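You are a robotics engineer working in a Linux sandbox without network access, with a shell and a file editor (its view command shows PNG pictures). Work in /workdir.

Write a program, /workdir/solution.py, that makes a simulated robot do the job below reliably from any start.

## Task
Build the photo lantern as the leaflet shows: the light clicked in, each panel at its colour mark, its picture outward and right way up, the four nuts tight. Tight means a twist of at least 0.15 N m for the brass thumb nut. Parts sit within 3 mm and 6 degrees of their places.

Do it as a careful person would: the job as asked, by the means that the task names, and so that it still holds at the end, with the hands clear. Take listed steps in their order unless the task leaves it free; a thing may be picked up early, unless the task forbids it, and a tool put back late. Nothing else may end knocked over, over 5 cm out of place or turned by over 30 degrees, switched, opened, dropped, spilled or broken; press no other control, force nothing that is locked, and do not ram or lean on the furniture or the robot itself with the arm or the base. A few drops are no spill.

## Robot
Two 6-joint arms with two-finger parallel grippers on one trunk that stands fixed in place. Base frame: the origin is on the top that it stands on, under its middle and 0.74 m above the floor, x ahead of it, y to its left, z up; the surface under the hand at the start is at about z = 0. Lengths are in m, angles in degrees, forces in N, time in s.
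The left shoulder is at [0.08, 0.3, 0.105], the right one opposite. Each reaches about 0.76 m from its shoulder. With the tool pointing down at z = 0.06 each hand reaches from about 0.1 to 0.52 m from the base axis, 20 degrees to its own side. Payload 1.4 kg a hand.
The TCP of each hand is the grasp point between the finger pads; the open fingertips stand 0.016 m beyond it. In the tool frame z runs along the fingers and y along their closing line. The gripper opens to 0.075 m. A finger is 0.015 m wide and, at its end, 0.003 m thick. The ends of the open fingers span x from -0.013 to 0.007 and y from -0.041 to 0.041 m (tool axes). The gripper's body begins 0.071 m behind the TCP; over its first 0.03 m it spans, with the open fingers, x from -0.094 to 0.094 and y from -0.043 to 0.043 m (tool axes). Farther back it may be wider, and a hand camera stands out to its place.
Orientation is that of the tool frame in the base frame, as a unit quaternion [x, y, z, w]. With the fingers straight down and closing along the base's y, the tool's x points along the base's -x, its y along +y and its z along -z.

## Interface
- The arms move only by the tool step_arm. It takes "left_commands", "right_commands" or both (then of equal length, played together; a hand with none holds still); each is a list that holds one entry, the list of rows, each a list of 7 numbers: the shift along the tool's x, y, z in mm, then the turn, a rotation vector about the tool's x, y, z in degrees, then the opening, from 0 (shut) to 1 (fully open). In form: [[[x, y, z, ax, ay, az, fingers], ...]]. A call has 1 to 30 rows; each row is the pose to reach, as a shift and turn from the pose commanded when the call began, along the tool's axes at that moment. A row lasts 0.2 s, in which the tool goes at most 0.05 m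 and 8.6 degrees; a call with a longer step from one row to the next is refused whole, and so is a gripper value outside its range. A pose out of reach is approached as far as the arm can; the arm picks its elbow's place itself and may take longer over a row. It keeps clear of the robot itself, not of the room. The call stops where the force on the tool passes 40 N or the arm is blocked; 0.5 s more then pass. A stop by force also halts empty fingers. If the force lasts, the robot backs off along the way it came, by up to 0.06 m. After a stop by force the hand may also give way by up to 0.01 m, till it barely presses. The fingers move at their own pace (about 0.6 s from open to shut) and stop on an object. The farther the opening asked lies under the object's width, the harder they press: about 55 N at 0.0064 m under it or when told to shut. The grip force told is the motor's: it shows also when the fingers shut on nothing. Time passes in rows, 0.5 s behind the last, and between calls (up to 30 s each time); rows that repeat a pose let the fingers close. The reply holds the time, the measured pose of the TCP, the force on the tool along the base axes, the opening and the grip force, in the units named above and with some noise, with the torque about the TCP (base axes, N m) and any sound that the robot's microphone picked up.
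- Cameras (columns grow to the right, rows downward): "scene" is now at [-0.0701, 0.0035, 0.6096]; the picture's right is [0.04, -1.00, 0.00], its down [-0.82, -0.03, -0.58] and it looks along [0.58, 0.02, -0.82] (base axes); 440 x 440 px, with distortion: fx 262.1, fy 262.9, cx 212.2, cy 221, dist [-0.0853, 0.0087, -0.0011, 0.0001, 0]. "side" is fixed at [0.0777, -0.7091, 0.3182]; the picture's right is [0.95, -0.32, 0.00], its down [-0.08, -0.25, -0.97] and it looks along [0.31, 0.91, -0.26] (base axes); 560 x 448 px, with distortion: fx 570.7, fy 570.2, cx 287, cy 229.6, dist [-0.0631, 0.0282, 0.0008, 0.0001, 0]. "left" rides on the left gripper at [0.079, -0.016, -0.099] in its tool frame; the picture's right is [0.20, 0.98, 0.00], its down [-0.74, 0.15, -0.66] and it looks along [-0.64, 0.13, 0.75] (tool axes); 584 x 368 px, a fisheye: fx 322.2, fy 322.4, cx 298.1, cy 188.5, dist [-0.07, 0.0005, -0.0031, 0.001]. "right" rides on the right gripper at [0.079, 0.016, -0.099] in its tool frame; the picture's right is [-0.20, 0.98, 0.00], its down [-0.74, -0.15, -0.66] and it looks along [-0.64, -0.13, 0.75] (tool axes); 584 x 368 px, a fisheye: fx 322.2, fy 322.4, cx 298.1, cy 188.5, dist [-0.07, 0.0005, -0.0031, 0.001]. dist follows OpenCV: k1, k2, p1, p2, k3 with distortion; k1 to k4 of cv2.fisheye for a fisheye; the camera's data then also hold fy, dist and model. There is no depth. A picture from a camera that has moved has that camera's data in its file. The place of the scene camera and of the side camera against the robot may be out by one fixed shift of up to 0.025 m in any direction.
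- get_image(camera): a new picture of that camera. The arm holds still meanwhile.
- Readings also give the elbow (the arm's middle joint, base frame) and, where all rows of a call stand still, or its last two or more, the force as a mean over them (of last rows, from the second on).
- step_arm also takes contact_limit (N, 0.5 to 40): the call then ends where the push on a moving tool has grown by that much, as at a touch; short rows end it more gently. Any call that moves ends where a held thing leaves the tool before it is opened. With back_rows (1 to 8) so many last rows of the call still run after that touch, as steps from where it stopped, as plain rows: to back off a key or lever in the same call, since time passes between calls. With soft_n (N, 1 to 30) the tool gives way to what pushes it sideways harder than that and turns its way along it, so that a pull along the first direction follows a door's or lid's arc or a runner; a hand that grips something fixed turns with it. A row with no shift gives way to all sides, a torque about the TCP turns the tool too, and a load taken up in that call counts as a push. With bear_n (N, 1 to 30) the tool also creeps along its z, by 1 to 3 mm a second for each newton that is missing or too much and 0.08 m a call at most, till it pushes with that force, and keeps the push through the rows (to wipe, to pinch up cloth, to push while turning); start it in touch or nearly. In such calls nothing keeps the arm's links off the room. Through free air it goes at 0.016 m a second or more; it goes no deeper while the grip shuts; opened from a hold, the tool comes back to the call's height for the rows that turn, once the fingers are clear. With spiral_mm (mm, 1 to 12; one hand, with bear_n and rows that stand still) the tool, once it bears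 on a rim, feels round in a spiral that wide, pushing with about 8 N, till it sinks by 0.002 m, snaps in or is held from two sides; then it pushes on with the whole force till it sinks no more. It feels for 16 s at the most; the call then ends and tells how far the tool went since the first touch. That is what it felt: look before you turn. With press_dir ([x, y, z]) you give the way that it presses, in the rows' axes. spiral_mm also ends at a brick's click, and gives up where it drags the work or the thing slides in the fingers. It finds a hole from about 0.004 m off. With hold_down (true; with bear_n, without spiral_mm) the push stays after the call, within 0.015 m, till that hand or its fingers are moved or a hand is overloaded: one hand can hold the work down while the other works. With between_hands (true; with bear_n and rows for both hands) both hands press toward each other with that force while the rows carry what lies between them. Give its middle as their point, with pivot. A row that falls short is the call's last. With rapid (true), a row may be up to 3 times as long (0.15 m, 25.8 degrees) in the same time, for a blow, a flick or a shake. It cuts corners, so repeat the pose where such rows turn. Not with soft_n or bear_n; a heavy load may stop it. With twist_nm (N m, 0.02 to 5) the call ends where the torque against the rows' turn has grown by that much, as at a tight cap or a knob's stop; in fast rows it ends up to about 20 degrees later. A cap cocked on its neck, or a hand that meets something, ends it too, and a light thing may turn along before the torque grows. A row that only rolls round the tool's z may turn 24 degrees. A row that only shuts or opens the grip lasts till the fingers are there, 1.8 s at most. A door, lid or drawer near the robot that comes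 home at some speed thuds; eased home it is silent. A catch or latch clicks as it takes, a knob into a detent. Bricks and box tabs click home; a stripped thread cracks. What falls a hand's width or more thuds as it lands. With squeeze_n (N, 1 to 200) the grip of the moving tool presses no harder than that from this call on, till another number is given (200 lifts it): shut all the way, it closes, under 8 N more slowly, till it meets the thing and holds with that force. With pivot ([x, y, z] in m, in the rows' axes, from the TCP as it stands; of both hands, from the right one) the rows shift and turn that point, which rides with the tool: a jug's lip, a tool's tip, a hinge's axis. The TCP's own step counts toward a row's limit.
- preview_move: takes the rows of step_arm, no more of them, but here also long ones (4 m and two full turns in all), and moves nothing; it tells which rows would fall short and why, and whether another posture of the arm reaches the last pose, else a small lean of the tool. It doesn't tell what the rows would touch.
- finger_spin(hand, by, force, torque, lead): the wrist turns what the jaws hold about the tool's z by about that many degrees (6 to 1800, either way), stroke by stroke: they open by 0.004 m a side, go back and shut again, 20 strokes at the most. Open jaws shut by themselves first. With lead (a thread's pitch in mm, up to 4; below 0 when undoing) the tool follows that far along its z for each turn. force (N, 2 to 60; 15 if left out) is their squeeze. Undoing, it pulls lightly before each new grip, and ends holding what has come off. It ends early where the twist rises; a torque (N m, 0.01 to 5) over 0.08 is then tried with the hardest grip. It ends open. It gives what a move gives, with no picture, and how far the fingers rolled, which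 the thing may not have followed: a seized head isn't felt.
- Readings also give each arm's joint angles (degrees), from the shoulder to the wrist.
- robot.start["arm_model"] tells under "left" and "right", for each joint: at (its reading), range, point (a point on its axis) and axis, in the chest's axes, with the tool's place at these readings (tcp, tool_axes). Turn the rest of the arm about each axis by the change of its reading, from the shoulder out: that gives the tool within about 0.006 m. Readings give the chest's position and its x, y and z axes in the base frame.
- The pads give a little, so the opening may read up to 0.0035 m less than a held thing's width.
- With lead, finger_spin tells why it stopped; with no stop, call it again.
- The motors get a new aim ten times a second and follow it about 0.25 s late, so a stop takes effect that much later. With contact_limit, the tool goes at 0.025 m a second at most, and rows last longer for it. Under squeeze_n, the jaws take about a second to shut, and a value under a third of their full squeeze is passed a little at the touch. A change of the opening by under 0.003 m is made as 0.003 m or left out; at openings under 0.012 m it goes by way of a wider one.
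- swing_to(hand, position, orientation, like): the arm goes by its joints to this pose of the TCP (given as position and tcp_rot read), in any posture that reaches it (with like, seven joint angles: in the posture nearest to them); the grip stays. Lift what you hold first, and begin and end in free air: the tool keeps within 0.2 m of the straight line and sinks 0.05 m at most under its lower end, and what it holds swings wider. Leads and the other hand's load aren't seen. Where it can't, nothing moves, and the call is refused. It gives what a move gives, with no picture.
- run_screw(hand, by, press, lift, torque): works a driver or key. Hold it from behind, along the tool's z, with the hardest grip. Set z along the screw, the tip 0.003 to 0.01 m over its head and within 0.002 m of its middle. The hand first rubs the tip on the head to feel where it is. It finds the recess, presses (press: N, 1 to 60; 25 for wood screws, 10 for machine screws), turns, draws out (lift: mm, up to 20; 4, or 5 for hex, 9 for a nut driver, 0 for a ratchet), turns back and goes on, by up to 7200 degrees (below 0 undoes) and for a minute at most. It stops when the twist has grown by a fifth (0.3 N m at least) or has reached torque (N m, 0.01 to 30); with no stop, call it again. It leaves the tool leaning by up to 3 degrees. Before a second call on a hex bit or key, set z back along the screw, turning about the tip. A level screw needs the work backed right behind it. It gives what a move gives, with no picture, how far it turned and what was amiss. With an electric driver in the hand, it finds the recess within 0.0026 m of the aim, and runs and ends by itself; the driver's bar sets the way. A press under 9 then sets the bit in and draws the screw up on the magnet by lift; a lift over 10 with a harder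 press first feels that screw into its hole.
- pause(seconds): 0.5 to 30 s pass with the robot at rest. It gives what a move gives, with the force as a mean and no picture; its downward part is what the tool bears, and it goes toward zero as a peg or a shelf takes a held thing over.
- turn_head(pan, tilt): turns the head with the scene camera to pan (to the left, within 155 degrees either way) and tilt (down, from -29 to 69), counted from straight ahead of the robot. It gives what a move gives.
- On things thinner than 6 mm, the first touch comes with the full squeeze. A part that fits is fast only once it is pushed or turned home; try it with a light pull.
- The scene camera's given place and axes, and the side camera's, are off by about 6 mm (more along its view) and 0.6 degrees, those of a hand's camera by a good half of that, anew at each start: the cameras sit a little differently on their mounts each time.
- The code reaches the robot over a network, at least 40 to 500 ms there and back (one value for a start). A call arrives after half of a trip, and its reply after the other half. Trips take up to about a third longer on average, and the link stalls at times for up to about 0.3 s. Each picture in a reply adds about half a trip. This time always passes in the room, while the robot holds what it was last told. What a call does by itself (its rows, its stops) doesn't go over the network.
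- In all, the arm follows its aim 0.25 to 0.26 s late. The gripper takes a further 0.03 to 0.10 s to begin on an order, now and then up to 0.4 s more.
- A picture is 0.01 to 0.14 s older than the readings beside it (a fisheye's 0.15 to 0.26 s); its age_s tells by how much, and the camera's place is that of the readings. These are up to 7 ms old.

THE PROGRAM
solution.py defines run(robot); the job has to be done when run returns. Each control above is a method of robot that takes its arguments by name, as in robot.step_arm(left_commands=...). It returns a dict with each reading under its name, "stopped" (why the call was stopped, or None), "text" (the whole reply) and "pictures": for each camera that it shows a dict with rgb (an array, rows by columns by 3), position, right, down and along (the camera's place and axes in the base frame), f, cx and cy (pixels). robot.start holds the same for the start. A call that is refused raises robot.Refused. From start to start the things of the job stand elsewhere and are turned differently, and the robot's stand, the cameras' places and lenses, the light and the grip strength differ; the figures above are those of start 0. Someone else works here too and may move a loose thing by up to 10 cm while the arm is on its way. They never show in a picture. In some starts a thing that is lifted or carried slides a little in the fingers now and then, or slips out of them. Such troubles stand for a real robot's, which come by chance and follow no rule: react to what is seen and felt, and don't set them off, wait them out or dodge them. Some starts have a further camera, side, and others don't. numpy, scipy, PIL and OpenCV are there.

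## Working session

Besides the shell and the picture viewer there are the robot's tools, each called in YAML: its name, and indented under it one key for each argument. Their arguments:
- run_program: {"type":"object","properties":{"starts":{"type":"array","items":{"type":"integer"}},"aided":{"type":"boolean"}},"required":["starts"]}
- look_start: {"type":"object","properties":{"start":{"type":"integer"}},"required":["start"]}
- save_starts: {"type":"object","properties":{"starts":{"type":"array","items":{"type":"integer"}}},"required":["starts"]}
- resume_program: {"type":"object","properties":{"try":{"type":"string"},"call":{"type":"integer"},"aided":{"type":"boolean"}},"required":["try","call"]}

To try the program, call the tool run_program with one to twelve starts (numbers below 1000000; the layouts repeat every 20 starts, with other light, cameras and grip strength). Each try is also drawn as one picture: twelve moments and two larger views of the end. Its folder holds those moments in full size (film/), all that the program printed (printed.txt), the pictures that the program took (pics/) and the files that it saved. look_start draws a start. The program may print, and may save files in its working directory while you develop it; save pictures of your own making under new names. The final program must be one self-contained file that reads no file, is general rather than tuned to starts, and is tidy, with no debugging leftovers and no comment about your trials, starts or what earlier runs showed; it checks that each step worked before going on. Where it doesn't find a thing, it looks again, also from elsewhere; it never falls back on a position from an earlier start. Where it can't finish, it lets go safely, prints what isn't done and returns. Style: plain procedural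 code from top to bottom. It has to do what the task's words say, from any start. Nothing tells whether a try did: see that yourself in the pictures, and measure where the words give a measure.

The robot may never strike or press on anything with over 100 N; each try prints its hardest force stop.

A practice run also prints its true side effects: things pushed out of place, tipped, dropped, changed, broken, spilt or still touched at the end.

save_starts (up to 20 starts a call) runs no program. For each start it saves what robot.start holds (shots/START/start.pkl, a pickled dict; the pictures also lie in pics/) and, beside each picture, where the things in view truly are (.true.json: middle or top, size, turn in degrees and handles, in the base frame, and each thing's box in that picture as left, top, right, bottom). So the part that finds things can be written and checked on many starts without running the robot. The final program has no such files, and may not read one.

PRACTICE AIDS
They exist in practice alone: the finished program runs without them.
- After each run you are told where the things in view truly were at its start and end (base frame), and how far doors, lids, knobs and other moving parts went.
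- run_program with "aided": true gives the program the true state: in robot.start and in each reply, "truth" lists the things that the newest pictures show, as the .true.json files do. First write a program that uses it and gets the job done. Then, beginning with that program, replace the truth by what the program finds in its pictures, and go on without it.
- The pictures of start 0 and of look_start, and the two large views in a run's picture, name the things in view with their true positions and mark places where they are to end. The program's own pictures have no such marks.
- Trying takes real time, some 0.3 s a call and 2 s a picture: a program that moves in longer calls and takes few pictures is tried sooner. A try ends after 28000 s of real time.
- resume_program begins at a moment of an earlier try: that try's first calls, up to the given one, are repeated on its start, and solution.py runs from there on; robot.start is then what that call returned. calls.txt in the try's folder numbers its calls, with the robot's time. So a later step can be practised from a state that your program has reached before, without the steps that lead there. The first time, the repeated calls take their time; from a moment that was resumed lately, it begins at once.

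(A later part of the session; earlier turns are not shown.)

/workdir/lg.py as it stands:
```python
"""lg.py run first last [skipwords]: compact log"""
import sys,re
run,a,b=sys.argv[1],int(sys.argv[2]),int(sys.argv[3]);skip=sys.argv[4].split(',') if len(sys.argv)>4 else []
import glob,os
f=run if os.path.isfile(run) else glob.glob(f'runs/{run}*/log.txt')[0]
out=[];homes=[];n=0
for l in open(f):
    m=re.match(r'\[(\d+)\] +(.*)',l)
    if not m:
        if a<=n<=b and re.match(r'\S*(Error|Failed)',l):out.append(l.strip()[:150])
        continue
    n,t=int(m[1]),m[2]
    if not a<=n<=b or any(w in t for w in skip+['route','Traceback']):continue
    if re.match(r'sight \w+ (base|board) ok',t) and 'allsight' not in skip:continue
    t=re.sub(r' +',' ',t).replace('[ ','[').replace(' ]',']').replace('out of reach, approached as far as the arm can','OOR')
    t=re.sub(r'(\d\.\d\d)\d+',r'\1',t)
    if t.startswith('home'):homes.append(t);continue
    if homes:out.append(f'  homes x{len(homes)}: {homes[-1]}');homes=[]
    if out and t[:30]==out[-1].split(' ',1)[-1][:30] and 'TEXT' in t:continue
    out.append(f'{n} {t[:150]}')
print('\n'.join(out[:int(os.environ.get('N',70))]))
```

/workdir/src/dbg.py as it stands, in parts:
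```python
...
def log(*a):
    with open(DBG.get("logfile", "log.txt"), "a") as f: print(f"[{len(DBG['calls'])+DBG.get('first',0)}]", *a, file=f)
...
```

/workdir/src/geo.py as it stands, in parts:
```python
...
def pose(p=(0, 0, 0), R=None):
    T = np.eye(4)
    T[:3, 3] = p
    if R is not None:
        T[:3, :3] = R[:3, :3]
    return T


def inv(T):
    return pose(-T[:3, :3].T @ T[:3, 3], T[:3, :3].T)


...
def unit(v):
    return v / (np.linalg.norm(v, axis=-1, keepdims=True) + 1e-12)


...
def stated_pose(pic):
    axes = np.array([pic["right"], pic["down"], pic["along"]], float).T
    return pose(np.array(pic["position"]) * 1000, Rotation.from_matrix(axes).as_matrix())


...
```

```bash
cd /workdir && cat > t15.py <<'EOF'
from dev import *
for run in sorted(glob.glob('runs/012_*')):
    out,steps,J,F=pickle.load(open(run+'/f.pkl','rb'))
    st,calls=pickle.load(open(run+'/log.pkl','rb'))
    t=unit(J[:3,0]);r=np.cross(t,(0,0,1));M=np.array([t,r,(0,0,1)])
    s=[x for x in steps if x[0]==4];p=np.array([x[2] for x in s])@M.T;p-=p[0]
    for k in range(3):print('trz'[k],' '.join(f'{v*10:3.0f}' for v in p[:,k]))
    i0=[i for i,c in enumerate(calls) if c[0]=='step_arm' and len(c[1].get('left_commands',[[]])[0])==1][0]
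    q=np.array([c[2]['left_joint angles'] for c in calls[i0:i0+42]])[:,[0,1,3,4,5,6]];q-=np.median(q[:4],axis=0)
    for k in range(6):print(k+1,' '.join(f'{v*10:3.0f}' for v in q[:,k]))
    print(calls[i0+3][1],calls[i0+3][2]['text'])
    # camera place in picture against the reply before it
    mount=inv(pose(np.array(st['left_position'])*1000,Rotation.from_quat(st['left_tcp_rot']).as_matrix()))@stated_pose(st['pictures']['left'])
    d=[]
    for a,b in zip(calls[23:],calls[24:]):
        if a[0]=='step_arm' and b[0]=='get_image':
            d.append(((stated_pose(b[2]['pictures']['left'])@inv(mount))[:3,3]-np.array(a[2]['left_position'])*1000)@M.T)
    print(np.array(d).T.round(1))
EOF
python3 t15.py
```

```text
t   0  -1  -1  -1  -2 -23 -18 -18 -18 -18 -18 -18 -18 -18 -19 -19 -19 -19 -19 -19 -19 -19 -19 -19 -12 -12 -12 -12 -13 -12 -11 -11 -12   6  -9  -8 -10  -9 -17 -13 -19 -38
r   0  -1   0   0  -1  -1  -1  -1  -1  -1  -1  -1  -1  -1  -1  -1  -1  -1  -1  -1  -1  -1  -1  -1  -2  -2  -2   5   4 -12 -11 -11 -11 -11 -11 -11 -11 -11 -11 -11 -11  -7
z   0   1   1   1   1   7  -2  -3  -3  -3  -4  -4  -4  -5  -5  -5  -5  -6  -6  -6  -6  -7  -7  -7  -6  -6  -6  -4  -4  -9 -10 -10 -10 -11 -12 -12 -12 -12 -12 -13 -13 -11
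1   0   0   0   0  -1  -1   0   0   0   0   0   0   0   0   0   0   0   0   0   0   0   0   0   0   1   1   1  -1  -1  -1  -1  -1  -1   1  -1  -1  -1  -1  -2  -1  -2  -2
2   0   0   0   0   0   0   0   0   0   0   0   0   0   0   0   0   0   0   0   0   0   0   0   0   0   0   0   1   1   2   2   2   2   2   2   2   2   2   2   2   2   2
3   0   0   0   0   0   0   1   1   1   1   1   1   1   1   1   1   1   1   1   2   2   2   2   2   2   2   2  -1  -1   1   1   1   1   1   1   1   1   1   1   1   2   0
4   0   0   0   0   0   0  -1  -1  -1  -1  -1  -1  -1  -1  -1  -1  -1  -1  -1  -1  -1  -1  -1  -1  -1  -1  -1   3   3  -3  -3  -3  -3  -3  -3  -3  -3  -3  -3  -3  -3  -1
5   0   0   0   0   0   7   7   7   7   7   7   7   7   7   7   7   7   7   7   7   7   7   7   7   7   7   7   4   4   2   2   2   2   2   2   2   2   2   2   2   2   9
6   0   0   0   0   0   1   1   1   1   1   1   1   1   1   1   1   1   1   1   1   1   1   1   1   3   3   3   2   3   2   2   2   2   3   3   3   2   3   2   2   2   3
{'left_commands': [[[-0.02660863220154397, 0.1427189661359023, 0.007007780407036535, -0.04915303433238111, -0.009164017172077188, -2.2768532832692152e-06, 1.0]]]} time: 106.3
left_position: [0.3568, 0.0003, 0.1794]
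left_tcp_rot: [0.288, 0.926, -0.08, 0.232]
left_contact_force: [-0.3, 0.9, -0.4]
left_ft_torque: [-0.03, 0.0, 0.01]
left_opening: 0.0751
left_gripper_force: 0.0
left_joint angles: [46.1, 17.8, 0.0, 73.2, 60.9, 94.7, 10.3]
left_elbow: [0.1299, 0.2271, 0.3561]
right_position: [0.3018, -0.2987, 0.2515]
right_tcp_rot: [-0.014, 0.969, 0.029, 0.245]
right_contact_force: [0.1, 0.7, 0.2]
right_ft_torque: [0.02, 0.0, -0.05]
right_opening: 0.0751
right_gripper_force: 0.0
right_joint angles: [-2.5, -16.0, 0.0, 90.1, 77.6, 85.2, -2.9]
right_elbow: [0.0071, -0.298, 0.3591]
left joints allow a turn about the tool's z of: [130.0, -110.0]
chest position: [-0.0, -0.0002, 0.1051]
chest axes: [[1.0, 0.0, 0.0], [0.0, 1.0, 0.0], [0.0, 0.0, 1.0]]
head pan, tilt: [2.2, 54.9]
[[-0.5 -0.4 -0.8 -0.3 -0.1  0.  -0.1 -0.3 -0.7 -0.2 -0.3  0.  -0.3 -1.  -0.3 -0.3 -0.4 -0.2  0.7 -0.4 -0.4]
 [ 0.4  0.2  0.4  0.3  0.2  0.2  0.  -0.4  0.3 -0.1  0.2  0.2  0.3 -0.   0.  -0.   0.1  0.2 -0.2 -0.   0.1]
 [-0.1  0.2  0.2 -0.   0.  -0.2 -0.  -0.2 -0.6 -0.1 -0.2 -0.1 -0.1  0.3  0.1  0.3 -0.   0.3  1.1 -0.1  0.1]]
t   0   3  -0   3  -5  -2  -4 -10 -10  -6  -5  -5 -11 -11 -12 -12 -12  -9 -14 -10  -3  -4 -15 -11 -17  -9  -9  -3  -6  -5  -6  -1  -3  -5  -7   1  -0  -1  -7  -6 -13 -13
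r   0  -1  -1  -1  -0   4  -0  -2  -2  -2  -2  -2   0  -0  -2  -2  -2  -2  -2  -2  -3  -2   1   1  -3  -2  -2  -3  -2  -3 -16 -13 -20 -19 -19 -18 -18 -11 -12 -12 -12 -12
z   0  -1  -3  -1  -1  -2   2  -2  -2  -3  -3  -3  -5  -6  -5  -5  -6  -7  -5  -6  -6  -6  -9  -7  -5  -5  -4  -4  -4  -4  -5  -2   0   0   1  -9 -11 -12 -11 -12 -10 -10
1   0   0  -1   0  -1   0   1   0   0   1   1   1   0   0   0   0   0   0  -1   0   1   1  -1   0  -1   0   0   1   1   1  -1   0   0   0  -1  -1  -2  -2  -1  -1  -1  -1
2   0   0   0   0   0   1   1   1   1   1   1   1   1   1   1   1   1   1   1   1   1   1   1   1   1   2   2   2   2   2   5   5   6   6   6   4   5   3   3   3   3   3
3   0   0   0   0   0  -2  -2  -2  -1  -2  -1  -1  -1  -1  -1  -1  -1  -1  -1  -1  -1  -1   0   0  -1  -1  -1  -1  -2  -2  -6  -6  -8  -8  -8  -3  -4  -2  -2  -2  -2  -2
4   0   0   0   0   0   4   2   2   2   2   2   2   2   2   1   1   1   1   1   1   1   1   1   1   1   1   1   1   1   1   3   4   4   4   4   0   1   1   0   0   1   1
5   0   0  -1   0  -1   2   5   5   5   5   5   5   5   5   5   5   5   5   5   5   6   6   5   5   5   5   5   6   5   5   2   3   2   2   2  -2  -2  -2   0   0   4   4
6   0   0   0   0   0   2   2   2   2   3   3   3   3   3   3   3   3   3   3   3   4   4   3   3   3   3   3   4   4   4   3   4   3   3   3   3   3   3   3   3   4   4
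{'left_commands': [[[-0.034423804789526, 0.1409599566228792, 0.009034709679902164, -0.048572600271803365, -0.011861808484821634, -1.5164170249693207e-06, 1.0]]]} time: 107.6
left_position: [0.3069, 0.0019, 0.1751]
left_tcp_rot: [0.303, 0.924, -0.088, 0.216]
left_contact_force: [-0.7, 0.6, -0.1]
left_ft_torque: [-0.03, 0.01, 0.01]
left_opening: 0.075
left_gripper_force: 0.1
left_joint angles: [50.9, 10.8, 0.0, 82.7, 59.9, 94.8, 13.4]
left_elbow: [0.1041, 0.2462, 0.3642]
right_position: [0.3003, -0.298, 0.2556]
right_tcp_rot: [0.003, 0.965, 0.016, 0.262]
right_contact_force: [0.1, 0.4, 1.5]
right_ft_torque: [-0.01, -0.01, -0.02]
right_opening: 0.075
right_gripper_force: 0.1
right_joint angles: [-1.0, -17.6, 0.0, 90.7, 76.6, 87.9, 0.0]
right_elbow: [-0.0001, -0.2989, 0.3569]
left joints allow a turn about the tool's z of: [140.0, -100.0]
chest position: [0.0002, 0.0001, 0.1049]
chest axes: [[1.0, 0.0, 0.0], [0.0, 1.0, 0.0], [0.0, 0.0, 1.0]]
head pan, tilt: [8.3, 61.1]
[[ 0.2 -0.5  0.2  0.2  0.6  0.3 -0.1  0.2  0.5  0.2  0.3  0.3  0.2  0.4  0.2  0.3  0.4  0.2  0.5  0.2  0.3]
 [-0.2  0.   0.1  0.1  0.4 -0.3 -0.1  0.2  0.3  0.2 -0.2  0.1 -0.  -0.   0.   0.   0.3  0.1  0.1  0.1 -0. ]
 [-0.2 -0.6 -0.   0.2 -0.1 -1.1 -0.   0.1 -0.  -0.2  0.1  0.  -0.3 -0.2  0.   0.  -0.1 -0.  -0.  -0.3 -0.2]]
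```

```bash
cd /workdir && N=32 python3 lg.py 011_start4 88 135
```

```text
88 lower 29.25 [-0.51 -1. 28.07 -0.06 0.02 -0.] [0.7 -0.8 0.9] 0
89 lower 0 [-0.5 -0.48 0.2 -0.11 -0.04 0.15] [1.2 -1.3 2.3] 0
93 sight left post 1 ok 0.90 60 z2=0.4 [0.06 0.22 -0.73 -0.16 0.02 0.1]
94 sight right post 1 ok 0.81 84 z2=0.3 [-0.18 0.01 0.31 -0.01 -0. 0.03]
94 post 1 [-0.81 -0.07 0.09 -0.04 0.16 0.28]
94 CHECKPOINT post1
94 grip post 2 1.0 left fingers [0.47 0. -0.88] [-5.29 0. 69.68]
96 sight left post 2 ok 0.68 76 z2=0.3 [-0.14 -0.35 -0.08 -0.17 -0.01 0.81]
98 arrived [-1.75 -0.25 -1.71 0.32 0.48 -0.22]
99 sight left post 2 ok 0.68 84 z2=0.4 [0.03 0.3 0.02 0.03 -0.03 -0.12]
101 held at [-0.72 -0.01 7.55] gap 19.5 [-0.15 0. 0.1]
  homes x1: home 0 [2.21 -0.69] z 6.0
106 sight left post 2 ok 0.70 71 z2=0.2 [-0.14 -0. -0.07 0.05 0.03 0.17]
107 sight right post 2 ok 0.64 47 z2=0.4 [-0.11 0.3 0. 0.02 -0.02 0.02]
  homes x4: home 4 [-0.6 -0.54] z 3.6
111 sank [-0.91 -0.07 -8.45] [-0.4 -0.3 -0.5]
112 lower 63.54 [-0.8 0.48 61.75 0.05 0.27 -0.2] [1. -0.5 0.9] 0
113 lower 29.74 [-0.45 -0.1 29.19 -0.1 0.16 -0.07] [1. -0.3 0.] 0
114 TEXT ['left hand OOR: row 5 (row 5: the arm would meet the other arm; short by 0.00 m and 0.0 degrees)']
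115 TEXT ['left hand OOR: row 1 (row 1: the arm would meet the other arm; short by 0.00 m and 0.0 degrees)']
115 lower 0 [-0.98 -1.33 3.12 -0.07 -0.12 -0.22] [2.2 -0.7 0.2] 1
116 TEXT ['left hand OOR: row 1 (row 1: the arm would meet the other arm; short by 0.00 m and 1.0 degrees)']
117 TEXT ['left hand OOR: row 4 (row 4: the arm would meet the other arm; short by 0.00 m and 1.0 degrees)']
117 lower 0 [-0.73 -0.53 0.06 -0.25 0.01 0.85] [0.5 0.3 1.8] 2
121 sight left post 2 ok 0.88 87 z2=0.4 [-0.13 -0.18 0.26 -0.04 0.02 0.74]
122 sight right post 2 ok 0.74 81 z2=0.5 [0.11 -0.1 -0.14 0.06 0.03 0.15]
122 post 2 [-0.78 -0.73 0.17 -0.26 0.05 1.81]
122 CHECKPOINT post2
122 grip post 0 1.0 left fingers [0.37 0. -0.93] [-4.66 0. 60.2]
124 sight left post 0 ok 0.78 96 z2=0.9 [-0.42 -0.69 0.11 0.24 0.11 1.52]
126 arrived [3.13 1.3 1.88 0.21 -0.39 0.08]
127 sight left post 0 ok 0.63 78 z2=0.5 [0.12 0.2 0.06 -0.08 0.02 0.16]
```

```bash
cd /workdir; ls; ls src; wc -l src/*.py; cat mk.sh; cat src/head.py src/geo.py src/fit.py
```

```text
ba1.py
ba2.py
ba3.py
cal4.pkl
dev.py
env.py
fake.py
kcal.py
kcal2.py
kcal3.py
kcal4.py
kin.py
lg.py
mk.sh
par.py
pics
replay.py
runs
shots
solution.py
src
start0
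sv.py
t1.py
t10.py
t11.py
t12.py
t13.py
t14.py
t15.py
t2.py
t3.py
t4.py
t5.py
t6.py
t7.py
t8.py
t9.py
tools_dump.py
tools_dump2.py
tr.py
view
vis0.py
arm.py
dbg.py
est.py
exp1.py
exp2.py
exp3.py
exp4.py
exp5.py
exp6.py
exp7.py
find.py
fit.py
geo.py
head.py
hold.py
motion0.py
plan.py
shapes.py
steps.py
  162 src/arm.py
   36 src/dbg.py
  208 src/est.py
   27 src/exp1.py
   23 src/exp2.py
   40 src/exp3.py
   22 src/exp4.py
   39 src/exp5.py
   18 src/exp6.py
   22 src/exp7.py
  116 src/find.py
  302 src/fit.py
   92 src/geo.py
    5 src/head.py
  204 src/hold.py
   75 src/motion0.py
  202 src/plan.py
  165 src/shapes.py
   67 src/steps.py
 1825 total
#!/bin/bash
# mk.sh file... : dev build
cd /workdir; cat src/head.py src/geo.py src/fit.py src/shapes.py src/arm.py src/est.py src/plan.py src/find.py $(ls src/hold.py src/steps.py src/nuts.py 2>/dev/null) src/dbg.py "$@" > solution.py
import numpy as np
import cv2
from scipy.optimize import least_squares
from scipy.spatial import ConvexHull
from scipy.spatial.transform import Rotation
# ---------------------------------------------------------------- poses and cameras

def rot(v):
    """Rotation matrix of a rotation vector in degrees."""
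    return cv2.Rodrigues(np.radians(np.asarray(v, float)))[0]


def rvec(R):
    """Rotation vector, in degrees, of a rotation matrix or a pose."""
    R = R[:3, :3]
    twice_sine = np.array([R[2, 1] - R[1, 2], R[0, 2] - R[2, 0], R[1, 0] - R[0, 1]])
    size = np.sqrt(twice_sine @ twice_sine)
    if size < 1e-4 and R.trace() < 0:
        return np.degrees(cv2.Rodrigues(R)[0].ravel())
    return twice_sine * np.degrees(np.arctan2(size, R.trace() - 1)) / max(size, 1e-15)


def pose(p=(0, 0, 0), R=None):
    T = np.eye(4)
    T[:3, 3] = p
    if R is not None:
        T[:3, :3] = R[:3, :3]
    return T


def inv(T):
    return pose(-T[:3, :3].T @ T[:3, 3], T[:3, :3].T)


def turn(yaw):
    return rot((0, 0, yaw))


def nudge(x):
    """Pose of six numbers: a shift in mm and a rotation vector in degrees."""
    return pose(x[:3], rot(x[3:6]))


def six(T):
    return np.r_[T[:3, 3], rvec(T)]


def carry(T, P):
    return np.asarray(P, float) @ T[:3, :3].T + T[:3, 3]


def unit(v):
    return v / (np.linalg.norm(v, axis=-1, keepdims=True) + 1e-12)


def wrap(angle, period=360.0):
    return (angle + period / 2) % period - period / 2


def stated_pose(pic):
    axes = np.array([pic["right"], pic["down"], pic["along"]], float).T
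    return pose(np.array(pic["position"]) * 1000, Rotation.from_matrix(axes).as_matrix())


def project(pic, X):
    """Pixels of points given in the camera's frame."""
    k = pic["dist"]
    if pic["model"] == "fisheye":
        r = np.hypot(X[..., 0], X[..., 1]) + 1e-9
        t = np.minimum(np.arctan2(r, X[..., 2]), 1.5)
        t2 = t * t
        s = t * (1 + t2 * (k[0] + t2 * (k[1] + t2 * (k[2] + t2 * k[3])))) / r
        x, y = X[..., 0] * s, X[..., 1] * s
    else:
        z = np.maximum(X[..., 2], 1e-3)
        a, b = X[..., 0] / z, X[..., 1] / z
        r2 = np.minimum(a * a + b * b, 3.0)
        s = 1 + r2 * (k[0] + r2 * (k[1] + r2 * k[4]))
        x = a * s + 2 * k[2] * a * b + k[3] * (r2 + 2 * a * a)
        y = b * s + k[2] * (r2 + 2 * b * b) + 2 * k[3] * a * b
    return np.stack([pic["cx"] + pic["f"] * x, pic["cy"] + pic["fy"] * y], -1)


def rays(pic, uv):
    """Unit rays, in the camera's frame, through pixels."""
    K = np.array([[pic["f"], 0, pic["cx"]], [0, pic["fy"], pic["cy"]], [0, 0, 1.0]])
    undistort = cv2.fisheye.undistortPoints if pic["model"] == "fisheye" else cv2.undistortPoints
    flat = undistort(np.array(uv, float).reshape(-1, 1, 2), K, np.array(pic["dist"], float))[:, 0]
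    return unit(np.c_[flat, np.ones(len(flat))])


def sample(image, uv):
    """Image values at an array (rows, columns, 2) of pixels."""
    uv = np.clip(uv, -50, 5000).astype(np.float32)
    return cv2.remap(image, uv[..., 0], uv[..., 1], cv2.INTER_LINEAR, borderMode=cv2.BORDER_REPLICATE)


# ---------------------------------------------------------------- shapes and edge fitting

# Expected change of colour (brightness, red against blue, green) from outside to inside an edge.
ANY, BRIGHT, DARK = (0, 0, 0), (1, 0, 0), (-1, 0, 0)
WARM, COOL = (0.6, 0.8, 0), (-0.6, -0.8, 0)
# An edge may count only where it lies on the far or on the near side of its body.
BOTH, FAR, NEAR = 0, 1, -1
GAMMA = 2.0
TINTS = {"red": (-0.2, 0.4, -0.9), "green": (0, -0.6, 0.8), "blue": (0, -1, 0), "yellow": (0.4, 0.7, 0.6)}


def new_shape():
    """Edge pieces (middle, half length, way inward, tint, side), barrels, domes, convex solids and points on them."""
    return {"edges": np.zeros((0, 13)), "barrels": [], "domes": [], "solids": [], "points": np.zeros((0, 3))}


def add_line(shape, a, b, inward=(0, 0, 0), tint=ANY, step=5.0, side=BOTH, margin=0.7):
    a, b = np.array(a, float), np.array(b, float)
    along = unit(b - a)
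    length = np.linalg.norm(b - a) - 2 * margin
    n = max(1, round(length / step))
    rows = [[*(a + along * (margin + length * (k + 0.5) / n)), *(along * length / n / 2), *inward, *tint, side]
            for k in range(n)]
    shape["edges"] = np.vstack([shape["edges"], rows])


def add_outline(shape, corners, z, tint=ANY, step=5.0, side=BOTH):
    """A level outline whose corners run anticlockwise."""
    for a, b in zip(corners, np.roll(corners, -1, 0)):
        inward = unit(np.array([a[1] - b[1], b[0] - a[0], 0.0]))
        add_line(shape, (*a, z), (*b, z), inward, tint, step, side)


def add_circle(shape, x, y, z, r, tint=ANY, n=20, side=BOTH):
    a = np.arange(n) * 2 * np.pi / n
    out = np.c_[np.cos(a), np.sin(a), 0 * a]
    along = np.c_[-np.sin(a), np.cos(a), 0 * a] * r * min(np.pi / n, 0.15)
    rows = np.c_[(x, y, z) + r * out, along, -out, np.tile((*tint, side), (n, 1))]
    shape["edges"] = np.vstack([shape["edges"], rows])


def add_solid(shape, corners):
    corners = np.array(corners, float)
    hull = ConvexHull(corners)
    shape["solids"].append(hull.equations[np.unique(hull.equations.round(4), axis=0, return_index=True)[1]])
    points = [corners[hull.vertices]]
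    for a, b in {tuple(sorted(face[[k - 1, k]])) for face in hull.simplices for k in range(3)}:
        length = np.linalg.norm(corners[a] - corners[b])
        if length < 160:
            points.append(np.linspace(corners[a], corners[b], int(length / 5) + 2))
    points = np.vstack(points)
    points = points[np.unique((points / 4).round(), axis=0, return_index=True)[1]]
    shape["points"] = np.vstack([shape["points"], corners[hull.vertices], points])
    shape["centre"] = (shape["points"].min(0) + shape["points"].max(0)) / 2
    shape["radius"] = np.linalg.norm(shape["points"] - shape["centre"], axis=1).max()


def add_block(shape, corners, z0, z1):
    add_solid(shape, [(*c, z) for c in corners for z in (z0, z1)])


def add_barrel(shape, x, y, z0, z1, r, tint=ANY, thin=False):
    """An upright cylinder; a thin one is measured by both its sides at once."""
    shape["barrels"].append((x, y, z0, z1, r, tint, thin))
    add_block(shape, ring(x, y, r, 8 if thin else 16), z0, z1)


def add_box(shape, corners, z0, z1, tint=ANY, step=6.0):
    """A block whose edges count wherever they make its silhouette."""
    low, high = (np.c_[corners, np.full(4, z)] for z in (z0, z1))
    for face in [low, high] + [np.array([low[k - 1], low[k], high[k], high[k - 1]]) for k in range(4)]:
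        for k in range(4):
            add_line(shape, face[k - 1], face[k], unit(face[k - 2] - face[k - 1]), tint, step, FAR)
    add_block(shape, corners, z0, z1)


def ring(x, y, r, n=16):
    a = np.arange(n) * 2 * np.pi / n
    return np.c_[x + r * np.cos(a), y + r * np.sin(a)]


def rect(x, y, dx, dy):
    return np.array([(x + dx, y + dy), (x - dx, y + dy), (x - dx, y - dy), (x + dx, y - dy)], float)


def pieces(shape, eye):
    """All edge pieces as seen from eye, each with its half width if it is a thin barrel."""
    E = shape["edges"]
    E = E[((eye - E[:, :3]) * E[:, 6:9]).sum(1) * E[:, 12] >= 0]
    rows = [np.c_[E[:, :12], np.zeros(len(E))]]
    for x, y, z0, z1, r, tint, thin in shape["barrels"]:
        d = max(np.hypot(eye[0] - x, eye[1] - y), r * 1.01)
        toward = np.array([eye[0] - x, eye[1] - y, 0]) / d
        side = np.array([-toward[1], toward[0], 0])
        n = max(1, round((z1 - z0 - 1.4) / 4))
        half = (z1 - z0 - 1.4) / n / 2
        for k in range(n):
            middle = np.array([x, y, z0 + 0.7 + half * (2 * k + 1)])
            if thin:
                rows.append([[*middle, 0, 0, half, *side, *tint, r]])
                continue
            for sign in (1, -1):
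                out = toward * r / d + sign * side * np.sqrt(1 - (r / d) ** 2)
                rows.append([[*(middle + r * out), 0, 0, half, *-out, *tint, 0]])
    for z, r, height in shape["domes"]:
        size = np.array([r, r, height])
        far = (eye - (0, 0, z)) / size
        across = unit(np.cross(far, (0, 0, 1)))
        up = np.cross(across, unit(far))
        for a in np.linspace(-1.3, 1.3, 11):
            out = far / (far @ far) + (np.cos(a) * up + np.sin(a) * across) * np.sqrt(1 - 1 / (far @ far))
            along = (np.cos(a) * across - np.sin(a) * up) * size * 0.12
            rows.append([[*((0, 0, z) + out * size), *along, *-unit(out / size), *ANY, 0]])
    return np.vstack(rows)


def hidden(points, blockers, margin=0.0, skip=0.0):
    """Which points (camera frame) lie behind a solid of the (shape, pose in the camera) blockers."""
    out = np.zeros(len(points), bool)
    far = np.linalg.norm(points, axis=1)
    for shape, T in blockers:
        eye = inv(T)[:3, 3]
        ways = (points / far[:, None]) @ T[:3, :3]
        for planes in shape["solids"]:
            height = planes[:, :3] @ eye + planes[:, 3] - margin
            slope = ways @ planes[:, :3].T
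            cut = -height / np.where(np.abs(slope) < 1e-9, 1e-9, slope)
            enter = np.where(slope <= -1e-9, cut, 0).max(1)
            leave = np.where(slope > -1e-9, cut, 1e9).min(1)
            out |= (enter < leave) & (enter < far - skip)
    return out


def in_picture(pic, uv, border=4):
    rows, columns = pic["rgb"].shape[:2]
    inside = (uv[:, 0] > border) & (uv[:, 0] < columns - 1 - border)
    inside &= (uv[:, 1] > border) & (uv[:, 1] < rows - 1 - border)
    return inside & (np.hypot(uv[:, 0] - pic["cx"], uv[:, 1] - pic["cy"]) < 315)


def visible_pieces(pic, shape, T, blockers):
    E = pieces(shape, inv(T)[:3, 3])
    X = carry(T, E[:, :3])
    keep = in_picture(pic, project(pic, X)) & (X[:, 2] > 10)
    E, X = E[keep], X[keep]
    thin = E[:, 12] > 0
    keep = ~hidden(X, blockers, margin=1.2, skip=4.0)
    keep[~thin] &= ~hidden(X[~thin], [(shape, T)], margin=-0.15)
    keep[thin] &= ~hidden(X[thin], [(shape, T)], margin=-0.15, skip=14.0)
    return E[keep]


def colours(pic):
    """The picture's light as brightness, red against blue, and green against both."""
    if "colours" not in pic:
        mix = np.array([[0.58, 0.58, 0.58], [0.9, 0, -0.9], [-0.55, 1.1, -0.55]], np.float32)
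        pic["colours"] = cv2.transform((pic["rgb"].astype(np.float32) / 255) ** GAMMA, mix)
    return pic["colours"]


def contrast_gain(light):
    """Scales a step of light at this brightness so that shade and full light count alike."""
    level = (np.maximum(light, 0) / 1.74 + 0.002) ** (1 / GAMMA)
    return 255 / GAMMA * level ** (1 - GAMMA) * 150 / (444 * level + 50)


def piece_geometry(pic, E, T):
    """Pixel, half length, inward normal and half width of each piece in the picture."""
    uv = project(pic, carry(T, E[:, :3]))
    along = project(pic, carry(T, E[:, :3] + E[:, 3:6])) - uv
    normal = unit(along)[:, ::-1] * (1, -1)
    inward = ((project(pic, carry(T, E[:, :3] + E[:, 6:9] * 0.5)) - uv) * normal).sum(1) * 2
    normal[inward < 0] *= -1
    return uv, along, normal, np.abs(inward) * E[:, 12]


def edge_profiles(pic, E, T, reach):
    """How strong an edge each piece finds at every half pixel along its normal."""
    uv, along, normal, width = piece_geometry(pic, E, T)
    offsets = np.arange(-2 * reach, 2 * reach + 1) * 0.5
    kernel = np.arange(-5, 6) * np.exp(-np.arange(-5, 6) ** 2 / 5.0)
    kernel = (kernel / np.abs(kernel).sum() * 2).astype(np.float32)[None]
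    wide = np.arange(-2 * reach - 5, 2 * reach + 6) * 0.5

    def strength(rows, shift, sign):
        line = uv[rows, None] + normal[rows, None] * (wide[None] + shift[:, None])[..., None]
        profile = sum(sample(colours(pic), line + along[rows, None] * k) for k in (-0.8, -0.4, 0, 0.4, 0.8)) / 5
        slope = cv2.filter2D(profile, -1, kernel)[:, 5:-5] * sign
        tint = E[rows, None, 9:12]
        value = np.where(tint.any(2), np.maximum((slope * tint).sum(2), 0), np.linalg.norm(slope, axis=2))
        return value * contrast_gain(profile[..., 0].mean(1, keepdims=True))

    out = strength(np.arange(len(E)), -width, 1)
    thin = np.nonzero(width > 0)[0]
    if len(thin):
        out[thin] = np.sqrt(out[thin] * strength(thin, width[thin], -1))
    return uv, normal, offsets, out


def find_edges(pic, E, T, reach):
    """For each piece: the edge's pixel, its normal, and how far it can be trusted (0 to 1)."""
    uv, normal, offsets, g = edge_profiles(pic, E, T, reach)
    left, middle, right = g[:, :-2], g[:, 1:-1], g[:, 2:]
    score = np.where((middle > left) & (middle >= right), middle / (middle + 25), 0)
    score *= np.exp(-0.7 * (offsets[1:-1] / reach) ** 2)
    best = score.argmax(1)
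    rows = np.arange(len(E))
    a, b, c = left[rows, best], middle[rows, best], right[rows, best]
    shift = offsets[best + 1] + 0.25 * (a - c) / np.minimum(a - 2 * b + c, -1e-6)
    trust = np.clip((b - 4) / 12, 0, 1) * (score[rows, best] > 0)
    return uv + normal * np.where(trust > 0, shift, 0)[:, None], normal, trust


def edge_maps(pic, blur):
    """Edge strength (0 to 1) across eight directions, spread over blur pixels."""
    key = ("maps", blur)
    if key not in pic:
        if "slopes" not in pic:
            image = cv2.GaussianBlur(colours(pic), (0, 0), 1.0)
            scale = contrast_gain(cv2.blur(image[..., 0], (9, 9)))[..., None] / 3
            dx, dy = cv2.Sobel(image, -1, 1, 0) * scale, cv2.Sobel(image, -1, 0, 1) * scale
            size = np.sqrt((dx * dx + dy * dy).sum(2))
            way = 0.5 * np.arctan2(2 * (dx * dy).sum(2), (dx * dx - dy * dy).sum(2))
            size = np.maximum(size - 4, 0)
            pic["slopes"] = [size / (size + 15) * np.cos(way - k * np.pi / 8) ** 8 for k in range(8)]
        pic[key] = np.array([cv2.GaussianBlur(m, (0, 0), blur) - 0.7 * cv2.GaussianBlur(m, (0, 0), 2 * blur + 3)
                             for m in pic["slopes"]], np.float32)
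    return pic[key]


def search(views, x, sigma, tries=1500):
    """The parameters near x at which the shapes lie best on the pictures' edges, found by sampling."""
    n = len(x)
    parts = []
    for pic, shape, place, blockers in views:
        E = visible_pieces(pic, shape, place(x), blockers)
        if len(E):
            E = E[:: len(E) // 260 + 1]
            uv, _, normal, _ = piece_geometry(pic, E, place(x))
            moves = np.array([(project(pic, carry(place(x + d * 0.1), E[:, :3])) - uv) * 10
                              for d in np.diag(sigma)], np.float32)
            way = np.round(np.arctan2(normal[:, 1], normal[:, 0]) * 8 / np.pi).astype(int) % 8
            parts.append((pic, uv.astype(np.float32), moves, way))
    if not parts:
        return x
    reach = max(np.sqrt((m ** 2).sum((0, 2)).mean()) for _, _, m, _ in parts)
    chance = np.random.default_rng(0)
    seeds = np.zeros((1, n))
    spread = 1.1
    for blur in [b for b in (6.0, 3.0) if reach > 2 * b] + [1.5, 1.0]:
        draws = chance.standard_normal((tries, n)) * spread * chance.uniform(0.3, 1.2, (tries, 1))
        guesses = np.vstack([seeds, seeds[chance.integers(len(seeds), size=tries)] + draws]).astype(np.float32)
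        score = -0.002 * (guesses ** 2).sum(1) / blur
        for pic, uv, moves, way in parts:
            maps = edge_maps(pic, blur)
            at = uv + np.tensordot(guesses, moves, 1) + 0.5
            column = np.clip(at[..., 0], 0, maps.shape[2] - 1).astype(int)
            row = np.clip(at[..., 1], 0, maps.shape[1] - 1).astype(int)
            score += maps[way, row, column].sum(1) / sum(len(p[1]) for p in parts)
        seeds = guesses[np.argsort(-score)[:12]]
        spread = min(spread * 0.6, 1.2 * blur / reach)
    return x + seeds[0] * sigma


def fit(views, sigma, start=None, reaches=(4, 3, 2), wide=False):
    """Fits parameters x, each expected within its sigma of zero, so that shapes lie on edges.

    A view is (picture, shape, place, blockers), where place(x) is the shape's pose in the camera.
    Returns x, its covariance, the share of edge pieces found and their number."""
    sigma = np.array(sigma, float)
    x = np.zeros(len(sigma)) if start is None else np.array(start, float)
    if wide:
        x = search(views, x, sigma)
    prior = np.diag(sigma ** -2.0)
    stiffness, share, count = prior, 0.0, 0
    for reach in reaches:
        marks = []
        for pic, shape, place, blockers in views:
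            E = visible_pieces(pic, shape, place(x), blockers)
            if len(E):
                marks.append((pic, E[:, :3], place, *find_edges(pic, E, place(x), reach)))
        if not marks:
            break
        trust = np.concatenate([m[5] for m in marks])

        def misses(y):
            return np.concatenate([((project(pic, carry(place(y), P)) - uv) * normal).sum(1)
                                   for pic, P, place, uv, normal, _ in marks])

        first = misses(x)
        slope = np.array([(misses(x + d * 0.01) - first) / (d.sum() * 0.01) for d in np.diag(sigma)]).T
        step = np.zeros(len(x))
        for scale in np.geomspace(reach / 2, max(0.45, reach / 5), 6):
            weight = trust / (1 + ((first + slope @ step) / scale) ** 2) ** 2 / 0.7 ** 2
            stiffness = slope.T @ (slope * weight[:, None]) + prior
            step = -np.linalg.solve(stiffness, slope.T @ (weight * first) + prior @ x)
        x = x + step
        found = (np.abs(first + slope @ step) < 0.9) & (trust > 0.15)
        share, count = found.mean(), int(found.sum())
    return x, np.linalg.inv(stiffness), share, count
```

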